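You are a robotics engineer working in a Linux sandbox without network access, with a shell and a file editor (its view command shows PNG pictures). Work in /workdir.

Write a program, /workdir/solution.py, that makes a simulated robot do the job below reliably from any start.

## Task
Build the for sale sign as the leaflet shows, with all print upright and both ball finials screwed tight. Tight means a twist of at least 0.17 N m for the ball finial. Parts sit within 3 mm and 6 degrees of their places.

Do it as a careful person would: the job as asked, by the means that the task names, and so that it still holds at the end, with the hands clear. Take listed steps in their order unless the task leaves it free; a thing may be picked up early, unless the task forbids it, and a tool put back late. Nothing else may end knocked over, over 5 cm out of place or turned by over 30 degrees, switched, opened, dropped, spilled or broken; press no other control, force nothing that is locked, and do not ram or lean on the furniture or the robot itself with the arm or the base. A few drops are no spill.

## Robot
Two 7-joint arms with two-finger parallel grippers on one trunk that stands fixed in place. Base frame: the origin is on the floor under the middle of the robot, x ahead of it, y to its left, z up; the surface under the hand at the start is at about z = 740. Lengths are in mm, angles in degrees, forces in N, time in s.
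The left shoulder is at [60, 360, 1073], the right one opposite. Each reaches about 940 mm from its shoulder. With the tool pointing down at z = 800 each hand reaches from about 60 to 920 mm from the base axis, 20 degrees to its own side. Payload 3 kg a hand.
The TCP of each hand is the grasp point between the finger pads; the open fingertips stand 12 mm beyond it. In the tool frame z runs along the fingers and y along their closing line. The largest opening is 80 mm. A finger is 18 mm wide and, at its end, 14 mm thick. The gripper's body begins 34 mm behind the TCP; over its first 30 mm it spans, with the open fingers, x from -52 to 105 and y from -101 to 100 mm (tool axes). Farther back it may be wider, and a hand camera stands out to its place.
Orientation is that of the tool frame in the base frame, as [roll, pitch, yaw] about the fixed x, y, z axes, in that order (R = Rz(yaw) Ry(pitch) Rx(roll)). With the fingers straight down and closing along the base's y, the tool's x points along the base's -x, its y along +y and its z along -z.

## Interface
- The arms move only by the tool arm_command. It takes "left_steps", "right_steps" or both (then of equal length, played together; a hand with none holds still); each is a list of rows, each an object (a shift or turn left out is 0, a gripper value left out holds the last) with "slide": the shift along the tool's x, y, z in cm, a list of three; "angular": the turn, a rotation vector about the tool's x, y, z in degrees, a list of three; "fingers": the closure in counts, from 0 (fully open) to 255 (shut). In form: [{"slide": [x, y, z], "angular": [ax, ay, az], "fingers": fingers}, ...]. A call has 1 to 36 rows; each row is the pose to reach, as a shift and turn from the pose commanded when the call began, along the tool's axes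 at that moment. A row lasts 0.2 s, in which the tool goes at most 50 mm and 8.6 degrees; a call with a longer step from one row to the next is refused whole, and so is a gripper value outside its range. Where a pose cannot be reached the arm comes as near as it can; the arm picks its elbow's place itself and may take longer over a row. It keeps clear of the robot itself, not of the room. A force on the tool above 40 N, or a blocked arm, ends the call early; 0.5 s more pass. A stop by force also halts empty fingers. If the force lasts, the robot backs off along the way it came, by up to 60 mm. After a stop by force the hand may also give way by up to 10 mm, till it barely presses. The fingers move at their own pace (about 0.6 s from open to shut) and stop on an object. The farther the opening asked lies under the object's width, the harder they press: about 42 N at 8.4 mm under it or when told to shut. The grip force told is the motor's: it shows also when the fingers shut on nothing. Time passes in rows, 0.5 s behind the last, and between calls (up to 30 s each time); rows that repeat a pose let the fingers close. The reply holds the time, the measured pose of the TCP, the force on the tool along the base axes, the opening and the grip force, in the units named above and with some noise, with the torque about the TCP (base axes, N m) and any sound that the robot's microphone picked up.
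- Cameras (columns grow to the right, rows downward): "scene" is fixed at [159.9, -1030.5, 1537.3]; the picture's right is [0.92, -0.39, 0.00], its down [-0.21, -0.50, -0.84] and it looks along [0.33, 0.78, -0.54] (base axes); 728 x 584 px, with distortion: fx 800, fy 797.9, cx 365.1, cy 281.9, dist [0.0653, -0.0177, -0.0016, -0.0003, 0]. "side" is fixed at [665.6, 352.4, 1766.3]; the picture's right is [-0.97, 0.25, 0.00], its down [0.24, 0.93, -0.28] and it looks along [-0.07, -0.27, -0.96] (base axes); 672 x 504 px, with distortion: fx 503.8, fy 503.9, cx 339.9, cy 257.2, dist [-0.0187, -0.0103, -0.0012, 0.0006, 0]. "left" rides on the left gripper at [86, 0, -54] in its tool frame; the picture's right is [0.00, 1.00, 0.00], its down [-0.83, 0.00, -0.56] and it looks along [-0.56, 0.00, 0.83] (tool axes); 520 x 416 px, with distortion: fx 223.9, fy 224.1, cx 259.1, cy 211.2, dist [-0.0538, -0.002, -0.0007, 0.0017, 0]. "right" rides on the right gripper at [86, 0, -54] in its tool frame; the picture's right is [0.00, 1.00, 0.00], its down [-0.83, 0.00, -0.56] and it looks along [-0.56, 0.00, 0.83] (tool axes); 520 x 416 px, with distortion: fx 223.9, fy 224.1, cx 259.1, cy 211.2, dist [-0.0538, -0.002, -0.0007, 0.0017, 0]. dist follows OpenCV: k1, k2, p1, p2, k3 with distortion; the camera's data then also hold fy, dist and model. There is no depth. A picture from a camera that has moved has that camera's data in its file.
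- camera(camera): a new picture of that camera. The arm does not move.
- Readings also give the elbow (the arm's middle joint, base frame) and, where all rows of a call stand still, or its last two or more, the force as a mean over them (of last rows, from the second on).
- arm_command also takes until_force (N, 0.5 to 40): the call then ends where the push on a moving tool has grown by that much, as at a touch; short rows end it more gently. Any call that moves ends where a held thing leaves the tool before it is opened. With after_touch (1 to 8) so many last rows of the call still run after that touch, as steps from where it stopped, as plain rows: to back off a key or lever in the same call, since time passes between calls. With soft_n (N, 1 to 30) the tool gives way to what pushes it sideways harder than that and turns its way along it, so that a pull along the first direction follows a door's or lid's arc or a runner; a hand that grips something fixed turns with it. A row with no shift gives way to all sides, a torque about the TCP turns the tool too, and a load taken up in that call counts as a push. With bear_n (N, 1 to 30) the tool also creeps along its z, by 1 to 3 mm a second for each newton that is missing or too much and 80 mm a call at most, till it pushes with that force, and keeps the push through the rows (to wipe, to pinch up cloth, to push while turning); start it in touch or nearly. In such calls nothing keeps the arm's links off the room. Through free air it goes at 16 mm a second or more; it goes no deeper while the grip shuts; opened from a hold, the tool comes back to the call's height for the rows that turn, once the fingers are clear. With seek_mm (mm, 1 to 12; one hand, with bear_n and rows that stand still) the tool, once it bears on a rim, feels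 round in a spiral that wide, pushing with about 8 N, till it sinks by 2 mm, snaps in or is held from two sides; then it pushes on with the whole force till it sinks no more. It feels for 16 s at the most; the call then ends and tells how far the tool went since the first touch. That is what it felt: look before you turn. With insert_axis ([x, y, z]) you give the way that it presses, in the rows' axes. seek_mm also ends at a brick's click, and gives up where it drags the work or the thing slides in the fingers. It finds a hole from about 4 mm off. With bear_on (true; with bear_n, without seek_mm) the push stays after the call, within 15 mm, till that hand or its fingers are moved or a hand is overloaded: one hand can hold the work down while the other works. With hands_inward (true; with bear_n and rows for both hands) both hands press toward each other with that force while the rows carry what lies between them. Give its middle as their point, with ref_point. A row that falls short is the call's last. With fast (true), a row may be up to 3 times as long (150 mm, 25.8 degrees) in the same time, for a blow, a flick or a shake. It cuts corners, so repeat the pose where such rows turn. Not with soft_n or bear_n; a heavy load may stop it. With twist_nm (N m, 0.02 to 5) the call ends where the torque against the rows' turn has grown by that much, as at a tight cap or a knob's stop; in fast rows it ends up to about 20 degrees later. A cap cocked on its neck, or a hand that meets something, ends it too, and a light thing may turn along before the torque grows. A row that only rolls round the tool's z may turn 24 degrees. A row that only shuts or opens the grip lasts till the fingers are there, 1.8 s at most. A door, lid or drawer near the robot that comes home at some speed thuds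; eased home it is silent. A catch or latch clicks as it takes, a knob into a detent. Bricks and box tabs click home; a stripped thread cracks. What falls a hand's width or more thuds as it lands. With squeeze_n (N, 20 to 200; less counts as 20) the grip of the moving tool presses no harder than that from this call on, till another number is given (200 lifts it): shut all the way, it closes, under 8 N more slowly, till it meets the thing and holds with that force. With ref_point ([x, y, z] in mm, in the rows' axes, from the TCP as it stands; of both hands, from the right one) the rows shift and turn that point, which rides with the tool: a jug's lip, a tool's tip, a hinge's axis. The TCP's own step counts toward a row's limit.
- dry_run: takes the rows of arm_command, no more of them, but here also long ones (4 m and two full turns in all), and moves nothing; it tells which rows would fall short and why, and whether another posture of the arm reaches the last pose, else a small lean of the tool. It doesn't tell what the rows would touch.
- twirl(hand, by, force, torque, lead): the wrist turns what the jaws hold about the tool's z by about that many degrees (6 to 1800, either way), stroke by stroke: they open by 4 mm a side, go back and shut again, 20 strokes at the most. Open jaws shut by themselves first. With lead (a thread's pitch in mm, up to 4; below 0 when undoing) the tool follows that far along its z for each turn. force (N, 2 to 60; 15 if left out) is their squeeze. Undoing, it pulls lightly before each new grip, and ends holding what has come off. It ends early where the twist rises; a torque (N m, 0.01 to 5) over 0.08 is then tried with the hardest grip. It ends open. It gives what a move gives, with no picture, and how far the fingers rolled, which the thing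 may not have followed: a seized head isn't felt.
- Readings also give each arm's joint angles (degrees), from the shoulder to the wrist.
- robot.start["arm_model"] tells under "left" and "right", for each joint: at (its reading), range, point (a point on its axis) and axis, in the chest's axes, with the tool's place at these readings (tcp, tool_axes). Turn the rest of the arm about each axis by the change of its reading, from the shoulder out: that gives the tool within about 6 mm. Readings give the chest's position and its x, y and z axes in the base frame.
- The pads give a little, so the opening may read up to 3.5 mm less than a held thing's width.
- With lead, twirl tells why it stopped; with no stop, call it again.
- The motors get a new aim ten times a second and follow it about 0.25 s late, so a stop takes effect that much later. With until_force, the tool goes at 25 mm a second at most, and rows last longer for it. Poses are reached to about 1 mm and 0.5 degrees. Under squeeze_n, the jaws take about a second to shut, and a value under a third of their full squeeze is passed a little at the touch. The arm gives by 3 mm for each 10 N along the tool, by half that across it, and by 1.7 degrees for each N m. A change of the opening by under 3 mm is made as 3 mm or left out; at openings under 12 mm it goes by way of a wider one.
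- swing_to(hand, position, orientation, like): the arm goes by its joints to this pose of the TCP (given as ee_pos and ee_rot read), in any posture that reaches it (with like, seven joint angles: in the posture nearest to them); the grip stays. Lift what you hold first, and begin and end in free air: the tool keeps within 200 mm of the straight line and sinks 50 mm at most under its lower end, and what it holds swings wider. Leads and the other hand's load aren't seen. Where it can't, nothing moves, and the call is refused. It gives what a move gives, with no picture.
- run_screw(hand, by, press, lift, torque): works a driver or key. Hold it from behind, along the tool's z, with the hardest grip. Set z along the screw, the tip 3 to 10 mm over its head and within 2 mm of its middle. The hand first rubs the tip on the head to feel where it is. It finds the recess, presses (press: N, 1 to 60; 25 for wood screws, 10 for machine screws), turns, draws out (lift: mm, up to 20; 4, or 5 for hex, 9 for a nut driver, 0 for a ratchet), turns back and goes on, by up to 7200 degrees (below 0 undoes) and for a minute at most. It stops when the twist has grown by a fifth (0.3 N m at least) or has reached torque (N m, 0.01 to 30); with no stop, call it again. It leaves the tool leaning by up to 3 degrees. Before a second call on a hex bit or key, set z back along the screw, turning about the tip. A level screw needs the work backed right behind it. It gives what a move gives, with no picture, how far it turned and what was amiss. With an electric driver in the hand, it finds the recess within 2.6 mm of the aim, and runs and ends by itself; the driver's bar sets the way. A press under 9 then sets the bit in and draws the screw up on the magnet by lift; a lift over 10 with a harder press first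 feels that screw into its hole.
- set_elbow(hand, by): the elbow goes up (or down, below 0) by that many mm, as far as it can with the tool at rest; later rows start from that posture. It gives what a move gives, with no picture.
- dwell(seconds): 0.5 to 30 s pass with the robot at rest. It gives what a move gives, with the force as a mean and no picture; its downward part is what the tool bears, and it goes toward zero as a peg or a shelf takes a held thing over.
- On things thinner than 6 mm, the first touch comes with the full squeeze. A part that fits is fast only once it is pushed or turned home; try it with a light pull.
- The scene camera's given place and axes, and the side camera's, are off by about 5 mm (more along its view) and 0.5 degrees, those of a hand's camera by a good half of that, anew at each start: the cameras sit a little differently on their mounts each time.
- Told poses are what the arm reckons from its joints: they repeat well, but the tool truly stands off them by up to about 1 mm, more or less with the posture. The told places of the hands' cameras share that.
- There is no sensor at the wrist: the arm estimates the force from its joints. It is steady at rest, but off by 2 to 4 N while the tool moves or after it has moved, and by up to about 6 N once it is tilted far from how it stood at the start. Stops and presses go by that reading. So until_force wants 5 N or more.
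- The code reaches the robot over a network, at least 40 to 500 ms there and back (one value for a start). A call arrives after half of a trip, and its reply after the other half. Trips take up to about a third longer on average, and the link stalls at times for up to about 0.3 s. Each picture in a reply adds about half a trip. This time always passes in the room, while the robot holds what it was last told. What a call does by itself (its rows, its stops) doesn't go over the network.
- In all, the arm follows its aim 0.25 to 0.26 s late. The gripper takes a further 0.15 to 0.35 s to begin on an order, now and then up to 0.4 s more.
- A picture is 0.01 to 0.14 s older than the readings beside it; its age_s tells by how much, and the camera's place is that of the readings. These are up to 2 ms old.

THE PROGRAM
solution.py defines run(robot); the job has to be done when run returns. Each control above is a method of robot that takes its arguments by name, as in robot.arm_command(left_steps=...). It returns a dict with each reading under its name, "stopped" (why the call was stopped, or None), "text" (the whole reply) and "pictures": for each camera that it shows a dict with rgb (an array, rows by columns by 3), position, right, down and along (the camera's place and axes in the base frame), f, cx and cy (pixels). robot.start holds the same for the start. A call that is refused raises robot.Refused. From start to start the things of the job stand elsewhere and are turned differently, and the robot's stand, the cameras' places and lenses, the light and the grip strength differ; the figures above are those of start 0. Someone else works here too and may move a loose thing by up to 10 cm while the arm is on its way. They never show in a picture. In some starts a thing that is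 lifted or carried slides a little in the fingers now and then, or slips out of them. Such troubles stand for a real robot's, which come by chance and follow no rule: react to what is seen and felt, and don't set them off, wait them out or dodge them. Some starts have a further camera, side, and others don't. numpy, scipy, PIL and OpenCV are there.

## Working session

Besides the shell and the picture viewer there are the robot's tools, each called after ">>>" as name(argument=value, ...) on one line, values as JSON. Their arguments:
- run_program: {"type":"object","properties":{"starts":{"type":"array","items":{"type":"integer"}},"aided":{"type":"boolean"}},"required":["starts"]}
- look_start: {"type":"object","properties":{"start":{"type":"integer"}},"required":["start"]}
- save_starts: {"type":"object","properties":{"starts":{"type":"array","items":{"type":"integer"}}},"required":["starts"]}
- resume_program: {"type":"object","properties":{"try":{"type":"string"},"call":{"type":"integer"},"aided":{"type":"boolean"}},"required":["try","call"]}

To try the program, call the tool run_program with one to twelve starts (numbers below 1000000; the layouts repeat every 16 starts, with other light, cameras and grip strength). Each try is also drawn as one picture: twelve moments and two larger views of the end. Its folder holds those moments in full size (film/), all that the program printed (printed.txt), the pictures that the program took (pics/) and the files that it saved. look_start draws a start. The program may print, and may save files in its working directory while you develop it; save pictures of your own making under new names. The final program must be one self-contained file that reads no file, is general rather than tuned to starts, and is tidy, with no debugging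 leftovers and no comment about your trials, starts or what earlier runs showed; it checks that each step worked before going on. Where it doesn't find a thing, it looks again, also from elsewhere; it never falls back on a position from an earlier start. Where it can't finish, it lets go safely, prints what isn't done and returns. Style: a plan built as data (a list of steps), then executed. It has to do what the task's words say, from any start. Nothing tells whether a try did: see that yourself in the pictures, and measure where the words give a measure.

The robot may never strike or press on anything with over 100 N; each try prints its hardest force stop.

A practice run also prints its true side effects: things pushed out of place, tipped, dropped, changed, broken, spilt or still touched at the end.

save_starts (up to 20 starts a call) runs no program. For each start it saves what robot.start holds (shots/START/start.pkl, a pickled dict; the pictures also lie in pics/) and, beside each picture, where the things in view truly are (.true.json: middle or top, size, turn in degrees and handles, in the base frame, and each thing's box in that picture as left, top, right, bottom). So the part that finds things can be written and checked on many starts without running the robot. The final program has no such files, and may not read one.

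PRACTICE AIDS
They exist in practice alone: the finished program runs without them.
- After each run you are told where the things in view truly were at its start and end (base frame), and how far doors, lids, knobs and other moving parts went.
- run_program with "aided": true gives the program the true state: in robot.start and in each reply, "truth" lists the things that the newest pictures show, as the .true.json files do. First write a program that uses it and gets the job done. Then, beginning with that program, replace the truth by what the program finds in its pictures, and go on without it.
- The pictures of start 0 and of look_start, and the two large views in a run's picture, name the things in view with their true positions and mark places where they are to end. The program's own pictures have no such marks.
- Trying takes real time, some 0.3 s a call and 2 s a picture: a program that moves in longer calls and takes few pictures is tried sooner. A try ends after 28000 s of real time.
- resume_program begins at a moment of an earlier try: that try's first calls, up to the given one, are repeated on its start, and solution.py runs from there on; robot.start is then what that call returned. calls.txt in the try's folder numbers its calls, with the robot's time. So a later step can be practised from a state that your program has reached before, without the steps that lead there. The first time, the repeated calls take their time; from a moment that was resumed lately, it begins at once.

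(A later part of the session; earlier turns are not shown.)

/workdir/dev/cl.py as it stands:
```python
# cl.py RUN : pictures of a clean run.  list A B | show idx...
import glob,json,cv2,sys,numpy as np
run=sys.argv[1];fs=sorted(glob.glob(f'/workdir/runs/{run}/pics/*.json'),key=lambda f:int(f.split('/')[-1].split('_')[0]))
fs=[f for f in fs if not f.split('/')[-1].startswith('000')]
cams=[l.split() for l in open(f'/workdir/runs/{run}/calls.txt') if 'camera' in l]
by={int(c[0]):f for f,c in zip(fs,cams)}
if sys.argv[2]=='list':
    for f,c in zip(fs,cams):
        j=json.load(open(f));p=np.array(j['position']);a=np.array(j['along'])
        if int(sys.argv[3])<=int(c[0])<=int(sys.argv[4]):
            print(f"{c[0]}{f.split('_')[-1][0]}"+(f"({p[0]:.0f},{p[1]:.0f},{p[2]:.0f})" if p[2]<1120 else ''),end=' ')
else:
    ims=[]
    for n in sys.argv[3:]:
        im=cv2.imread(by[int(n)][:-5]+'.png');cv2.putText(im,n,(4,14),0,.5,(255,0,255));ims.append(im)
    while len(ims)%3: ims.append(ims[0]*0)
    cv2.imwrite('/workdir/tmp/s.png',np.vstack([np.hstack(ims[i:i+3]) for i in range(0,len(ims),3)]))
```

```bash
cd /workdir && sed -n 147,530p src/d_planner.py
```

```text
def sides_of(base):
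    """The four sides of the base, each as a frame on the table with its x into the base, and its length."""
    for angle in range(0, 360, 90):
        depth, length, _ = abs(turn("z", angle)) @ base.kind.size
        yield base.pose @ flat(0, 0, 0, angle) @ pose((-depth / 2, 0, 0)), length


def tipping(board, wall):
    """Tool poses along which the shut fingertips push a flat board against a wall, and tip it up on its long edge there."""
    local = carry(inv(wall) @ board.boxes()[0], CORNERS)
    angle, radius = np.radians(np.linspace(0, 90, 25)), board.kind.size[2] - 3
    x = np.r_[local[:, 0].min() - 8, -radius * np.cos(angle) - 4.5 * np.sin(angle)]
    z = np.r_[0, (radius - 0.5) * np.sin(angle)]
    return wall @ pose(np.c_[x - 14, np.full(len(x), local[:, 1].mean()), z + 12.6])


def other_side(side):
    return "left" if side == "right" else "right"


def room_between(giver, takers):
    """The gap between a hand on a part and each of the hands that might come for it, also while they part."""
    grips, widths = np.array([taker.grip for taker in takers]), np.array([taker.width for taker in takers])
    gaps = np.where(grips[:, :3, 2] @ giver.grip[:3, 2] < 0.4, 12.0, 0.0)
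    for coming, going in ((0, 0), (25, 0), (0, 25), (55, 0), (0, 55)):
        live = np.nonzero(gaps > 2)[0]
        hands = (grips[live] @ pose((0, 0, -coming)))[:, None] @ hand_boxes(widths[live] + 14)
        held = giver.grip @ pose((0, 0, -going)) @ hand_boxes(giver.width + 14)
        gaps[live] = np.minimum(gaps[live], clearance(hands, held, 12.0))
    return gaps


def crowding(gaps):
    return np.where(gaps > 2, (12 - gaps) ** 2 / 20, np.inf)


class Planner:
    """Chooses arm, grip and way for each part, among the things as they are known."""

    def __init__(self, chains, things, clutter=NO_BOXES, shunned=()):
        self.chains, self.things, self.clutter = chains, things, clutter
        self.shunned = list(shunned)        # tool poses at which something has failed
        self.base = next(thing for thing in things if thing.name == "base")

    def obstacles(self, *but):
        known = [thing for thing in self.things if thing.pose is not None and thing not in but]
        roofed = [thing.pose @ UNDER_RAIL[None] for thing in known if thing.name == "rail" and thing.fitted]
        return np.concatenate([TABLE_TOP[None], self.clutter, *(thing.boxes() for thing in known), *roofed])

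    def distaste(self, tools):
        """The cost of tool poses at which something has failed; three failures rule a pose out."""
        failures = sum(alike(tools, failed) for failed in self.shunned)
        return np.where(failures < 3, 10.0 * failures, np.inf)

    def sign(self):
        return [thing for thing in self.things if thing.fitted]

    def sky(self):
        """A height above all the work."""
        tops = [bounds(thing.boxes())[1][0, 2] for thing in self.sign() if thing.pose is not None]
        return 12 + max(tops, default=TABLE)

    def seat(self, step):
        return site_at(KINDS[step.part], self.base.pose @ pose(step.seat), step.slide)

    def spare(self, name):
        return [thing for thing in self.things if thing.name == name and not thing.fitted]

    # ---- one hand at one site

    def hand_room(self, part, grips, site, least=0.4):
        """For each grip and each pose of the site: the cost for the hand, and the lowest tool pose it may take."""
        tools = site.poses @ grips.tools[:, None]
        cost = np.full(tools.shape[:2], np.inf)
        g, s = np.nonzero((abs(tools[..., 2, 1]) < (0.14 if part.kind.round else 1)) & (tools[..., 2, 2] < -0.42))
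        obstacles = self.obstacles(part)
        for lift in np.linspace(0, site.slide, 9 if site.slide else 1):
            raised = moved(tools[g, s], (0, 0, lift))
            gap = clearance(raised[:, None] @ hand_boxes(grips.width[g] + FINGER_ROOM, FINGER_ROOM / 2), obstacles, 5.0)
            free = gap > (least if lift == site.slide else 0.4)
            tilt = np.degrees(np.arccos(-raised[free, 2, 2].clip(-1, 1)))
            slid = 12 * (lift / site.slide) ** 2 if site.slide else 0
            cost[g[free], s[free]] = site.costs[s[free]] + (tilt / 35) ** 2 + (5 - gap[free]) ** 2 / 6 + slid
            tools[g[free], s[free]] = raised[free]
            g, s = g[~free], s[~free]
        return cost + self.distaste(tools), tools

    def stretch(self, side, tools):
        slack = self.chains[side].slack(tools)
        return np.where(slack > 3, np.maximum(0, 30 - slack) ** 2 / 100, np.inf)

    def perches(self, side, hovers):
        """Poses high above the hover poses, drawn in as far as the arm's reach needs."""
        chain = self.chains[side]
        perches = hovers.copy()
        perches[:, 2, 3] = np.maximum(TRANSIT, hovers[:, 2, 3] + 50)
        inward = unit((chain.shoulder - perches[:, :3, 3]) * (1, 1, 0))
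        perches[:, :3, 3] += inward * np.clip(25 - chain.slack(perches), 0, 70)[:, None]
        return perches

    def arm_room(self, side, tools, ways, obstacles):
        """The strain of an arm that comes to the tool poses by ways (from near to far), and its posture at the farthest."""
        chain = self.chains[side]
        joints, strain = chain.solve(tools)
        gap = link_clearance(chain, joints, obstacles)
        strain += np.where(gap > 6, (30 - gap) ** 2 / 50, np.inf)
        for farther in ways:
            ok = np.isfinite(strain)
            there, more = chain.solve(farther[ok], joints[ok])
            more[(strides(there, joints[ok]) > 50) | (link_clearance(chain, there, obstacles) < 6)] = np.inf
            joints[ok], strain[ok] = there, np.maximum(strain[ok], more)
        return strain, joints

    def from_above(self, side, tools, hovers, obstacles):
        """The strain of an arm that comes down from its perch over the hover to the tool pose, with perch and posture."""
        perches = self.perches(side, hovers)
        strain, joints = self.arm_room(side, tools, (hovers, perches), obstacles)
        return strain, perches, joints

    def reaches(self, side, part, grips, site, cost, tools):
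        """The best way for one arm to the site with each grip (None where it has none)."""
        cost = cost + self.stretch(side, tools)
        g, s = np.nonzero(np.isfinite(cost))
        low = tools[g, s]
        held = low @ inv(grips.tools[g])
        foot = bounds(np.concatenate([held[:, None] @ part.kind.boxes, low[:, None] @ hand_boxes(0)], 1))[0][..., 2].min(1)
        hovers = pose(np.outer(np.maximum(self.sky() - foot, 20), UP)) @ low
        strain, perches, joints = self.from_above(side, low, hovers, self.obstacles(part))
        total = cost[g, s] + strain
        best = [None] * len(cost)
        for i in np.argsort(-total):
            if np.isfinite(total[i]):
                best[g[i]] = Reach(total[i], site.poses[s[i]], low[i], hovers[i], perches[i], joints[i])
        return best

    def choices(self, part, sites, grips=None, varied=False):
        """Promising grips with which an arm reaches all of the sites, each with its way to the first."""
        grips = grips or grips_of(part.kind)
        worn = sum(np.any([alike(grips.tools, twin) for twin in part.kind.turns @ used], 0) for used in part.grips)
        grips = grips._replace(cost=grips.cost + np.maximum(worn - 1, 0) * 4)
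        rooms = [self.hand_room(part, grips, site) for site in sites]
        found = []
        for side in self.chains:
            guess = grips.cost + sum((cost + self.stretch(side, tools)).min(1) for cost, tools in rooms)
            index = shortlist(27 * grips.bearing + grips.zone, guess, 1) if varied else shortlist(grips.bearing, guess, 3)
            ways = [self.reaches(side, part, some(grips, index), site, cost[index], tools[index])
                    for site, (cost, tools) in zip(sites, rooms)]
            found += [Choice(grips.cost[i] + sum(way.cost for way in row), side, grips.tools[i], grips.width[i], row[0])
                      for i, row in zip(index, zip(*ways)) if all(row)]
        return found

    def with_grips(self, part, choices, site, least=0.4):
        """Each of the choices whose grip also serves at another site, with its way there."""
        for side in self.chains:
            own = [choice for choice in choices if choice.side == side]
            if own:
                grips = grips_in(own)
                ways = self.reaches(side, part, grips, site, *self.hand_room(part, grips, site, least))
                yield from ((choice, way) for choice, way in zip(own, ways) if way)

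    def ease(self, part):
        """The cost of the easiest way to take a part."""
        return min((choice.reach.cost for choice in self.choices(part, [site_of(part)])), default=np.inf)

    # ---- getting at parts that cannot be picked as they lie

    def supposing(self, thing, at):
        """The table as it would be with a thing, and all that it holds, at another pose; and that thing on it."""
        things = [copy.copy(other) for other in self.things]
        twin = things[self.things.index(thing)]
        for other in things:
            other.holder = twin if other.holder is thing else other.holder
        shift_along(things, twin, at)
        return Planner(self.chains, things, self.clutter, self.shunned), twin

    def pulls(self, part, choices):
        """Those of some wide grips on a lying round part that can slide it nearer, each with its shift."""
        for choice, length in itertools.product(choices, (50, 25)):
            shift = length * unit((self.chains[choice.side].shoulder - part.middle()) * (1, 1, 0)) + UP
            load = moved(np.concatenate([choice.reach.tool @ hand_boxes(choice.width + FINGER_ROOM), part.boxes()]), shift)
            if clearance(load[None], self.obstacles(part)[1:])[0] > 3:
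                yield choice._replace(cost=choice.cost + 100 / length), shift

    def fetch(self, part):
        """The best of the pulls on a part; or None."""
        choices = self.choices(part, [just(part.pose)], askew(part))
        return min(self.pulls(part, choices), key=lambda way: way[0].cost, default=None)

    def tow(self, part):
        """For a part that is kept out of reach: a wide grip beside it, and the shift by which it tows the holder; or None."""
        holder, found = part.holder, []
        kept = [thing for thing in self.things if thing.holder is holder and thing.pose is not None]
        inward = min(((chain.shoulder - part.middle()) * (1, 1, 0) for chain in self.chains.values()), key=np.linalg.norm)
        shifts = [shift for shift in 42 * turn("z", np.array([0, -30, 30, -60, 60])) @ unit(inward)
                  if clearance(moved(holder.boxes(), shift)[None], self.obstacles(holder, *kept)[1:])[0] > 3]
        for handle in kept if shifts else []:
            later, _ = self.supposing(holder, moved(holder.pose, shifts[0]))
            twin, grips = later.things[self.things.index(handle)], grips_of(handle.kind)
            grips = some(grips, grips.width < 25)
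            starts = self.choices(handle, [just(handle.pose)], grips._replace(width=grips.width + 12))
            lever = np.linalg.norm(np.cross(handle.middle() - holder.middle(), unit(shifts[0]))[2])
            found += [choice._replace(cost=choice.cost + way.cost + lever / 10 + (choice.reach.tool[2, 3] - TABLE) / 10)
                      for choice, way in later.with_grips(twin, starts, just(twin.pose))]
        return (cheapest(found), shifts[0]) if found else None

    def tip_up(self, board, wall):
        """The choice with which a hand tips a flat board up against a wall; or None."""
        path = tipping(board, wall)[[0, 1, 7, 13, 19, 25], :3, 3]
        tools = pose(path[0], wall[:3, :3] @ pointing(np.array([90, -90])))
        grips = Grips(inv(board.pose) @ tools, np.full(2, -FINGER_ROOM), np.zeros(2), np.arange(2), np.zeros(2))
        return cheapest(self.choices(board, [just(moved(board.pose, at - path[0])) for at in path], grips))

    def wall_by(self, board):
        """The side of the base along which a board lies flat, with the choice that tips it up there; or None."""
        for wall, length in sides_of(self.base) if too_wide(board.kind) else ():
            local = carry(inv(wall) @ board.boxes()[0], CORNERS)
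            (_, y, _), (x, _, z) = local.mean(0), local.max(0)
            square = np.ptp(local[:, 0]) < board.kind.size[2] + 18
            if square and -28 < x < 2 and abs(y) < length / 2 - 40 and z < 7 and (choice := self.tip_up(board, wall)):
                return wall, choice
        return None

    def berths(self, board):
        """Slides that take a flat board to a side of the base where it can be tipped up, or just short of that."""
        flats = [turn("z", yaw) @ turn("x", np.copysign(90, board.pose[2, 1])) for yaw in (-90, 90)]
        for (wall, length), y, rot in itertools.product(sides_of(self.base), (0, -50, 50, -100, 100), flats):
            spot = carry(wall, (-board.kind.size[2] / 2 - 12, y, 0))
            later, twin = self.supposing(board, board.kind.resting(wall[:3, :3] @ rot, *spot[:2]))
            angle, shift = wrapped(yaw_of(twin.pose) - yaw_of(board.pose)), twin.middle() - board.middle()
            if abs(y) < length / 2 - 55 and abs(angle) < 100 and (choice := later.tip_up(twin, wall)):
                yield Slide(choice.cost + abs(angle) / 15 - 60, shift, angle)
                if np.linalg.norm(shift) > 60 or abs(angle) > 12:
                    yield Slide(choice.cost + abs(angle) / 15 - 35, shift - 45 * wall[:3, 0], angle)

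    def clearings(self, part):
        """Slides that give a lying part more room, or bring it nearer. A round one is kept near the line of its axis."""
        kind, obstacles = part.kind, self.obstacles(part)[1:]
        tall = obstacles[bounds(obstacles)[1][:, 2] > TABLE + 60]

        def slide(shift):
            spot = part.middle() + shift
            down = kind.resting(levelled(kind, part.pose)[:3, :3], *spot[:2]) @ kind.boxes
            gap = clearance(down[None], obstacles, 40.0)[0]
            cramped = np.maximum(140 - distances(spot, tall), 0).max(initial=0)
            remote = max(np.linalg.norm((spot - (540, 0, 0)) * (1, 0.5, 0)) - 140, 0)
            return (40 - max(gap, 0)) ** 2 / 80 + cramped / 4 + remote / 5, down[0, :3, 3] - part.middle() if gap > 0 else shift
        now = slide(np.zeros(3))[0]
        for length, way in itertools.product((20, 40, 70, 100, 140, 190, 250, 330), turn("z", np.arange(0, 360, 15))[:, :, 0]):
            if not lies_round(part) or length < 80 and abs(way @ part.pose[:3, 2]) > 0.95:
                cost, shift = slide(length * way)
                yield Slide(cost - now, shift, 0.0)

    def drag(self, part):
        """A press on a lying part, and the slide after which the part is easier to get at; or None."""
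        obstacles, lying = self.obstacles(part)[1:], np.ptp(bounds(part.boxes()[0]), axis=0)[2] < 60
        starts = self.choices(part, [just(part.pose)], presses(part)) if lying else []
        slides = [*self.clearings(part), *(self.berths(part) if too_wide(part.kind) else [])] if starts else []
        bearable, found = clearance(obstacles[:, None], part.boxes(), 2.0) - 1.5, []
        for slide in sorted(slides, key=lambda slide: slide.cost + np.linalg.norm(slide.shift) / 40):
            path = [slid(part, share * slide.shift * (1, 1, 0), share * slide.angle) for share in np.linspace(0, 1, 21)[1:]]
            free = (clearance(obstacles[:, None], np.concatenate([at @ part.kind.boxes for at in path]), 2.0) > bearable).all()
            choices, end = starts if free and len(found) < 16 else [], slid(part, slide.shift, slide.angle)
            for at in end, path[0], path[4], path[9], path[14]:
                choices = [choice._replace(cost=choice.cost + way.cost / 4) for choice, way in self.with_grips(part, choices, just(at))]
            if choices:
                later, twin = self.supposing(part, end)
                found.append((slide.cost + min(later.ease(twin) - 60, 0), cheapest(choices), slide))
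        ways = [(gain + choice.cost + np.linalg.norm(slide.shift) / 40, choice, slide) for gain, choice, slide in found if gain < -3]
        return min(ways, key=lambda way: way[0])[1:] if ways else None

    # ---- changing the grip

    def open_sites(self, part, rests, keep_free=NO_BOXES):
        """Sites on the bare table where a part may be set down, resting in one of some ways."""
        kind = part.kind
        obstacles = np.concatenate([self.obstacles(part)[1:], keep_free])
        spots = np.array(list(itertools.product(range(400, 761, 30), range(-450, 451, 30), [TABLE])))
        room = clearance(pose(spots)[:, None] @ block((2, 2, 100)), obstacles, kind.size.max() / 2 + 80)
        for y in (0, np.clip(part.pose[1, 3], -300, 300)):
            spot = spots[(room - np.linalg.norm(spots[:, :2] - (540, y), axis=1) / 5).argmax()]
            room[np.linalg.norm(spots - spot, axis=1) < 100] = -np.inf
            for rest in rests:
                for yaw in np.arange(0, 360 if rest[2, 2] < 0.9 else 360 / len(kind.turns), 45):
                    at = kind.resting(turn("z", yaw) @ rest, *spot[:2])
                    if clearance((at @ kind.boxes)[None], obstacles, 25.0)[0] > 20:
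                        yield site_at(kind, at)

    def relays(self, part, starts, later, goal, keep_free=NO_BOXES, detour=np.inf):
        """Starts with moves to the table from which a second grip, among the things as they will be, leads to the goal.

        detour: the cost of a place from which no single grip does.
        """
        twin = later.things[self.things.index(part)]
        ends = later.choices(twin, [goal])
        rests = [np.eye(3)] * part.kind.stands + [turn("y", 90)] * part.kind.round
        for site in self.open_sites(part, rests, keep_free):
            rest = min((end.cost + way.cost for end, way in later.with_grips(twin, ends, site)), default=detour)
            if rest < np.inf:
                for start, way in self.with_grips(part, starts, site):
                    yield start, Move(REGRIP_COST + way.cost + rest, "table", way)

    def meeting(self, part, giver, taker):
        """The move by which one hand brings a part to where the other takes it; or None."""
        middles = pose(MEETING, Rotation.random(1500, random_state=0).as_matrix()) @ inv(part.kind.centre)
        gives, takes = middles @ giver.grip, middles @ taker.grip
        away = np.sign(self.chains[taker.side].shoulder[1])
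        cost = sum(4 * np.maximum(tools[:, 2, 2], 0) ** 2 + 3 * sense * tools[:, 1, 2] + 2 - tools[:, 0, 2]
                   for tools, sense in ((gives, -away), (takes, away))) + 6
        index = np.argsort(cost)[:90]
        cost, postures, balls = cost[index] / 3, [], []
        for side, tools in ((giver.side, gives[index]), (taker.side, takes[index])):
            strain, joints = self.arm_room(side, tools, [tools @ pose((0, 0, -STAND_OFF))], self.obstacles(part))
            near = self.chains[side].solve(tools, joints)[0]
            cost += strain
            postures.append((near, joints))
            balls.append(link_balls(self.chains[side], near))
        (one, radii), (other, _) = balls
        cost[(np.linalg.norm(one[:, :, None] - other[:, None], axis=-1) - radii[:, None] - radii).min((1, 2)) < 40] = np.inf
        cost += self.distaste(gives[index])
        best = cost.argmin()
        if cost[best] == np.inf:
            return None
        at, give, take = (poses[index[best]] for poses in (middles, gives, takes))
        back = take @ pose((0, 0, -STAND_OFF))
        taker = taker._replace(reach=Reach(0.0, at, take, back, back, postures[1][1][best]))
        return Move(REGRIP_COST + cost[best] + taker.cost, "hand", Reach(0.0, at, give, give, give, postures[0][0][best]), taker)

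    def handovers(self, part, starts, goal):
        """Starts with moves to the other hand, from which the goal is reached in as few handovers as can be."""
        turns, grips = part.kind.turns[::3 if part.kind.round else 2], grips_of(part.kind)
        ends = [end._replace(grip=spin @ end.grip) for end in self.choices(part, [goal], varied=True) for spin in turns]
        spare = [i for i in shortlist(27 * grips.bearing + grips.zone, grips.cost, 1) if grips.bearing[i] % 100 // 2 % 3 == 0]
        for _ in range(3):
            pairs = []
            for start in unlike(starts, 50):
                takers = [end for end in ends if end.side != start.side]
                extra = crowding(room_between(start, takers)) if takers else []
                pairs += [(start, taker) for taker in
                          unlike([end._replace(cost=end.cost + more) for end, more in zip(takers, extra) if more < np.inf], 3)]
            pairs.sort(key=lambda pair: pair[0].cost + pair[1].cost)
            found = list(itertools.islice(((start, move) for start, taker in pairs[:60]
                                           if (move := self.meeting(part, start, taker))), 6))
            if found or not ends:
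                return found
            feeders = []
            for side in self.chains:
                mids = [Choice(grips.cost[i], other_side(side), grips.tools[i], grips.width[i], None) for i in spare]
                rest = np.min([np.full(len(mids), np.inf)] + [end.cost + crowding(room_between(end, mids))
                                                              for end in unlike([e for e in ends if e.side == side], 12)], 0)
                feeders += [mid._replace(cost=mid.cost + REGRIP_COST + more) for mid, more in zip(mids, rest) if more < np.inf]
            ends = feeders
        return []

    def regrips(self, part, starts, goal):
        found = list(self.relays(part, starts, self, goal))
        return found if found and part.name == "finial" else found + self.handovers(part, starts, goal)

    # ---- whole ways

    def route(self, part, goal):
        """The best grip with which to take a part that has to go to a goal; or None."""
        found = self.choices(part, [site_of(part), goal])
        if not found or cheapest(found).cost > REGRIP_COST + 10:
            starts = self.choices(part, [site_of(part)], varied=True)
            found += [start._replace(cost=start.cost + move.cost) for start, move in self.regrips(part, starts, goal)]
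        return cheapest(found)

    def onward(self, part, held, goal):
        """The next move for a part that an arm holds; or None."""
        found = [Move(way.cost, "seat", way) for _, way in self.with_grips(part, [held], goal, -1.5)]
        if not found or found[0].cost > REGRIP_COST + 25:
            found += [move for _, move in self.regrips(part, [held], goal)]
        return cheapest(found)

    def put_away(self, part, held):
        """A move that lays a held part on the table in any way; or None."""
        rests = [turn("x", 90), turn("x", -90), turn("y", 90), turn("y", -90)] + [np.eye(3), turn("x", 180)] * (not part.kind.tip)
        return cheapest(Move(way.cost + (site.poses[0] @ part.kind.centre)[2, 3] - TABLE, "table", way)
                        for site in self.open_sites(part, rests) for _, way in self.with_grips(part, [held], site, -1.5))

    def upright_reach(self, part, at, height):
        """Side and way for a hand that comes straight down on a part, with room to turn round its axis."""
```

```bash
cd /workdir && python3 dev/cl.py 065_start235 list 0 130; echo; cat src/e_views.py; sed -n 158,252p src/f_finding.py; grep -n "KEPT\|PLACES\|SEEN =" src/*.py | head; grep -n -A12 "^KEPT" src/*.py
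```

```text
6r 8r 10r 12r 14r 16r 20l 22l 24l 26l 28l 30l 33l(487,68,1062) 37l(750,33,1062) 41l(407,-230,1063) 46r(386,-178,1063) 50r(808,-64,1063) 54r(707,-310,1062) 58r 60r 62r 64r 66r 68r 70r 72r 74r 76r 78r 82l 84l 86l 88l 90l 92l 94l 96l 98l 100l 102l 105l(653,92,1062) 109l(378,-118,1063) 113l(540,-330,1062) 118r(387,-175,1063) 122r(807,-62,1063) 126r(707,-308,1063) 130r 


# ---------------------------------------------------------------- pictures

PALM = box((-15, 13), (-104, 104), (-70, -34))
PAD_CORNER = (9.0, 48.75, -4.8)        # of an open finger, on the camera's side
TABLE_SPOTS = np.array(list(itertools.product(range(330, 900, 8), range(-560, 560, 8), [TABLE])))

# A colour is a range in each of four tones. These are logarithms, measured against the table top.
Colour = namedtuple("Colour", "red blue light cool", defaults=[(-9, 9)] * 4)
COLOURS = {
    "foreign": Colour(red=(0.06, 9)),
    "wood": Colour(red=(0.05, 0.21), blue=(-0.3, -0.06), light=(-1.2, 9)),
    "black": Colour(red=(-0.28, -0.03), blue=(0.12, 0.4), light=(-9, -0.55)),
    "grey": Colour(red=(-0.22, 0.0), blue=(0.03, 0.38), light=(-1.2, 0.25), cool=(0.2, 9)),
    "white": Colour(red=(-0.22, 0.0), blue=(0.02, 0.38), light=(-0.5, 9), cool=(0.13, 9)),
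    "navy": Colour(red=(-0.62, 0.02), blue=(0.36, 9), light=(-9, 0)),
    "red": Colour(red=(0.36, 9), blue=(-0.2, 0.3)),
    "green": Colour(red=(-9, -0.2), blue=(-0.4, 0.08)),
    "teal": Colour(red=(-9, -0.32), blue=(0.1, 0.5)),
    "yellow": Colour(red=(-0.05, 0.16), blue=(-9, -0.4)),
    "gold": Colour(red=(0.02, 0.26), blue=(-1.1, -0.33), light=(-1.4, 9)),
    "orange": Colour(red=(0.22, 0.55), blue=(-9, -0.22)),
}
PRINTED = ("navy", "red", "green", "teal", "yellow", "orange")     # gaps in these are letters and lines
SOFTNESS = Colour(0.05, 0.05, 0.2, 0.06)


def told_pose(picture):
    """The pose of the camera that a picture tells."""
    left, _, right = np.linalg.svd(np.array([picture[key] for key in ("right", "down", "along")]).T)
    return pose(picture["position"], left @ right)


class View:
    """A picture that a hand took at the pose `tool`. `mounts` holds how each camera sits on its hand.

    The arms' own boxes, `blinds`, are left out. Colours are measured against the table top
    between the `known` things, or, where too little of it is seen, against `table_tone`.
    """

    def __init__(self, picture, side, tool, mounts, blinds, known=NO_BOXES, table_tone=None):
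        self.side, self.tool, self.mounts, self.blinds, self.fix = side, tool, mounts, blinds, np.eye(4)
        self.focal = np.array([picture["f"], picture.get("fy", picture["f"])])
        self.centre = np.array([picture["cx"], picture["cy"]])
        self.lens = np.array(picture.get("dist", np.zeros(5)), float)
        self.rgb = cv2.GaussianBlur(picture["rgb"].astype(np.float32), (0, 0), 0.6)
        self.free = 1 - cv2.dilate(self.cover(blinds), np.ones((7, 7)))
        red, green, blue = np.moveaxis(np.log(self.rgb + 8), -1, 0)
        tones = np.dstack([red - green, blue - green, (red + green + blue) / 3, blue - red])
        spots = self.project(TABLE_SPOTS)
        spots = spots[self.sees(spots) & (self.sample(self.cover(known), spots) == 0)]
        self.table_tone = np.median(self.sample(tones, spots), 0) if len(spots) > 150 or table_tone is None else table_tone
        self.tones = tones - self.table_tone
        self.light = np.ascontiguousarray(self.tones[..., 2])
        self.tones[..., 1] -= 0.2 * self.light.clip(0, 0.35)
        self.tones[..., 3] -= 0.25 * self.light.clip(-0.3, 0.35)
        self.maps = {}

    def camera(self):
        return self.fix @ self.tool @ self.mounts[self.side]

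    def eye(self):
        return self.camera()[:3, 3]

    def rays(self, step):
        """The lines of sight of every step-th pixel."""
        rows, columns = np.mgrid[step // 2:self.rgb.shape[0]:step, step // 2:self.rgb.shape[1]:step]
        bent = (np.dstack([columns, rows]) - self.centre) / self.focal
        straight = cv2.undistortPoints(bent.reshape(-1, 1, 2), np.eye(3), self.lens).reshape(bent.shape)
        return unit(np.dstack([straight, np.ones(rows.shape)])) @ self.camera()[:3, :3].T

    def project(self, points):
        """Pixels of points, also well outside the picture."""
        local = (points - self.eye()) @ self.camera()[:3, :3]
        x, y = np.moveaxis(local[..., :2] / np.maximum(local[..., 2:], 1e-3), -1, 0)
        k1, k2, p1, p2, k3 = self.lens
        r2 = np.minimum(x * x + y * y, 3.0)
        gain = 1 + r2 * (k1 + r2 * (k2 + r2 * k3))
        near = r2 < 3
        bent = np.stack([x * gain + near * (2 * p1 * x * y + p2 * (r2 + 2 * x * x)),
                         y * gain + near * (2 * p2 * x * y + p1 * (r2 + 2 * y * y))], -1)
        return np.clip(bent * self.focal + self.centre, -5000, 5000)

    def sample(self, image, pixels, smooth=cv2.INTER_LINEAR):
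        """Values of an image at pixels; 0 outside of it."""
        rows = pixels.reshape(-1, 2).astype(np.float32)
        rows = np.pad(rows, ((0, -len(rows) % 512 or 512), (0, 0))).reshape(-1, 512, 2)
        values = cv2.remap(image, rows, None, smooth).reshape(-1, *image.shape[2:])
        return values[:pixels.size // 2].reshape(pixels.shape[:-1] + image.shape[2:])

    def sees(self, pixels):
        return self.sample(self.free, pixels, cv2.INTER_NEAREST) > 0

    def frames(self, pixels):
        return ((pixels > 4) & (pixels < np.array(self.rgb.shape[1::-1]) - 5)).all(-1)

    def colour(self, name):
        """How much each pixel is of a colour, from 0 to 1."""
        if name not in self.maps:
            low, high = np.array(COLOURS[name], np.float32).T
            inside = np.minimum(self.tones - low, high - self.tones) / np.float32(SOFTNESS)
            tint = (inside.min(-1) / 2 + 0.5).clip(0, 1)
            self.maps[name] = cv2.morphologyEx(tint, cv2.MORPH_CLOSE, np.ones((5, 5))) if name in PRINTED else tint
        return self.maps[name]

    def cover(self, boxes):
        """The pixels that boxes take up."""
        mask = np.zeros(self.rgb.shape[:2], np.uint8)
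        for one in boxes:
            corners = carry(one, CORNERS)
            points = corners[:, None] + np.linspace(0, 0.5, 5)[:, None, None, None] * (corners - corners[:, None])
            points = points[(points - self.eye()) @ self.camera()[:3, 2] > 5]
            if len(points):
                cv2.fillConvexPoly(mask, cv2.convexHull(self.project(points).round().astype(np.int32)), 1)
        return mask


def mount_error(views):
    """By how much a camera sits off its mount, told by where it sees the rims of the open fingers' black pads."""
    along = np.linspace(2.5, 13, 8)[:, None]
    rim = np.vstack([along * (0, 0, 1), along * (-1, 0, 0)]) + PAD_CORNER
    finger, pad = (np.vstack([rim + (0, off, 0), (rim + (0, off, 0)) * (1, -1, 1)]) for off in (0.7, -0.7))
    grid = np.array(list(itertools.product(np.linspace(-1, 1, 15), repeat=3))) * (7, 7, 12)
    grid, best = grid @ views[0].mounts[views[0].side][:3, :3].T, np.zeros(3)
    for span in (1, 0.25, 0.06):
        shifts, score = best + span * grid, 0.0
        for view in views:
            light, dark = (view.sample(view.rgb.mean(-1), view.project(carry(view.tool, points - shifts[:, None])))
                           for points in (finger, pad))
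            score += ((light - dark) / (light + dark + 20)).sum(1)
        best = shifts[score.argmax()]
    return best
    def score(self):
        """How well the pictures show the thing at this pose: about 0 if it is not there, up to 1."""
        outlines = self.outlines()
        total = sum(outline.contrast(np.zeros(1))[:, 0] @ outline.weight for outline in outlines)
        return total / (sum(outline.weight.sum() for outline in outlines) + 3)


# ---------------------------------------------------------------- searching the table

CELL = 3.0
WORK_AREA = np.array([(325.0, -640.0), (1080.0, 530.0)])
SEEN = 0.15             # the least score at which a thing counts as seen where it is expected
CLEARLY_SEEN = 0.36     # and elsewhere


def floor_plan(views, colour, height, known, area=WORK_AREA):
    """How much each cell of a level plane is of a colour, in the mean of the views. Known things are left out."""
    x, y = np.meshgrid(*(np.arange(low, high, CELL) for low, high in area.T), indexing="ij")
    cells = np.dstack([x, y, np.full(x.shape, height)])
    total, weight = np.zeros(x.shape), np.full(x.shape, 0.2)
    for view in views:
        pixels = view.project(cells)
        clear = view.sample(view.free & (1 - cv2.dilate(view.cover(known), np.ones((3, 3)))), pixels, cv2.INTER_NEAREST)
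        clear = clear * np.minimum(400 / np.linalg.norm(cells - view.eye(), axis=-1), 1.3) ** 3
        total += clear * view.sample(view.colour(colour), pixels)
        weight += clear
    return cells, np.float32(total / weight)


def search(kind, rest, views, known):
    """The likeliest poses of a thing that rests so, anywhere and turned any way: matches, the best first."""
    low, high = bounds(rest @ kind.boxes[0])
    height = min(carry(rest, np.vstack(kind.solids))[:, 2].mean() + 0.15 * (high - low)[2], high[2])
    height = low[2] if kind is KINDS["leaflet"] else height
    cells, plan = floor_plan(views, kind.colour, height, known)
    half = (high - low)[:2] / 2
    span = np.arange(-int(np.hypot(*half) / CELL) - 6, int(np.hypot(*half) / CELL) + 7) * CELL
    yaws, responses = np.arange(0, 180, 7.5 if half.max() > 30 else 22.5), []
    for yaw in yaws:
        beyond = abs(np.dstack(np.meshgrid(span, span, indexing="ij")) @ turn("z", yaw)[:2, :2]) - half
        within = beyond.max(-1) < 1
        flanks = [(abs(beyond[..., k] - 11) < 5) & (beyond[..., 1 - k] < 5) for k in (0, 1)]
        template = within / within.sum() - sum(flank / flank.sum() for flank in flanks) / 2
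        responses.append(cv2.filter2D(plan ** 1.5, -1, template, borderType=cv2.BORDER_REPLICATE))
    best, found = np.max(responses, 0), []
    for _ in range(4):
        i, j = np.unravel_index(best.argmax(), best.shape)
        if best[i, j] < 0.1:
            break
        best[np.linalg.norm(cells - cells[i, j], axis=-1) < max(25, 0.7 * half.max())] = 0
        yaw = yaws[np.argmax([response[i, j] for response in responses])]
        for flip in (0,) if len(kind.turns) > 1 and rest[2, 2] > 0.9 else (0, 180):
            at = flat(*cells[i, j, :2], 0, yaw + flip) @ moved(rest, -(low + high) / 2 * (1, 1, 0))
            leeway = max(12, half.max() / 5)
            match = Match([Body(kind, at, known)], views, (leeway, leeway, 0, 0, 0, np.clip(900 / half.max(), 8, 25)))
            found.append(match.slide().slide(0.7).slide(0.25).snap())
    return sorted(found, key=lambda match: -match.score())


def clutter_in(views, known):
    """Boxes round the other things that lie on the table, band by band."""
    cells, plan = floor_plan(views, "foreign", TABLE + 25, known)
    solid = ndimage.binary_opening(plan > 0.8, iterations=3)
    boxes = []
    for first in range(0, len(solid), 20):
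        band = solid[first:first + 20]
        labels, count = ndimage.label(ndimage.binary_closing(np.pad(band.any(0), 9), iterations=8)[9:-9])
        for label in range(1, count + 1):
            x, y, _ = cells[first:first + 20][band & (labels == label)].T
            boxes.append(box((x.min() - 4, x.max() + 4), (y.min() - 4, y.max() + 4), (TABLE, TABLE + 45)))
    return np.array(boxes).reshape(-1, 4, 4)


# ---------------------------------------------------------------- finding a part that may lie any way

WIDE_AREA = np.array([(270.0, -700.0), (1080.0, 640.0)])
HUNTING_GROUND = np.stack(np.meshgrid(*(np.arange(low, high, 6) for low, high in WIDE_AREA.T),
                                      TABLE + np.array([3, 12, 26, 45, 75, 120, 175]), indexing="ij"), -1)
BOX_TURNS = Rotation.create_group("O").as_matrix().round()


def backdrop(views, colour, known):
    """The cells of the table's plane at which a colour shows that belongs to none of the known things."""
    seen = ndimage.binary_opening(floor_plan(views, colour, TABLE, known, WIDE_AREA)[1] > 0.2, iterations=2)
    return np.float32(ndimage.binary_dilation(seen, iterations=5))


def filled(mask):
    """A mask with each of its patches made convex."""
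    mask = np.uint8(mask)
    for contour in cv2.findContours(mask, cv2.RETR_EXTERNAL, cv2.CHAIN_APPROX_SIMPLE)[0]:
        cv2.fillConvexPoly(mask, cv2.convexHull(contour), 1)
    return mask


src/c_parts.py:193:KEPT = {"post": ("stand", 10), "pen": ("stand", 37),
src/c_parts.py:195:PLACES = {"stand": [(-60, 0), (0, 0), (60, 0)],
src/f_finding.py:169:SEEN = 0.15             # the least score at which a thing counts as seen where it is expected
src/f_finding.py:170:CLEARLY_SEEN = 0.36     # and elsewhere
src/f_scene.py:45:        for thing in self.named(*KEPT):
src/f_scene.py:46:            thing.holder = self.named(KEPT[thing.name][0])[0]
src/f_scene.py:90:        holder, foot = thing.holder, KEPT[thing.name][1]
src/f_scene.py:92:        places = [holder.pose @ pose((x, y, foot)) for x, y in PLACES[holder.name]]
src/c_parts.py:193:KEPT = {"post": ("stand", 10), "pen": ("stand", 37),
src/c_parts.py-194-        **{name: ("rack", 6) for name in ("strip", "panel", "plate", *TILE_SLOTS)}}
src/c_parts.py-195-PLACES = {"stand": [(-60, 0), (0, 0), (60, 0)],
src/c_parts.py-196-          "rack": [(0, -30), (0, 30)] + [(x, y) for x in (-60, 0, 60) for y in (-90, 90)]}
src/c_parts.py-197-
src/c_parts.py-198-
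src/c_parts.py-199-TRUSTED = 0.05
src/c_parts.py-200-
src/c_parts.py-201-
src/c_parts.py-202-class Thing:
src/c_parts.py-203-    """One thing on the table. Its pose is None while it is not known where it is."""
src/c_parts.py-204-
src/c_parts.py-205-    def __init__(self, name, at=None, fitted=False):
```

```bash
cd /workdir && python3 dev/cl.py 065_start235 show $(python3 dev/cl.py 065_start235 list 0 40 | tr ' ' '\n' | sed 's/[lr].*//' | head -12)
```

```text
(no output)
```

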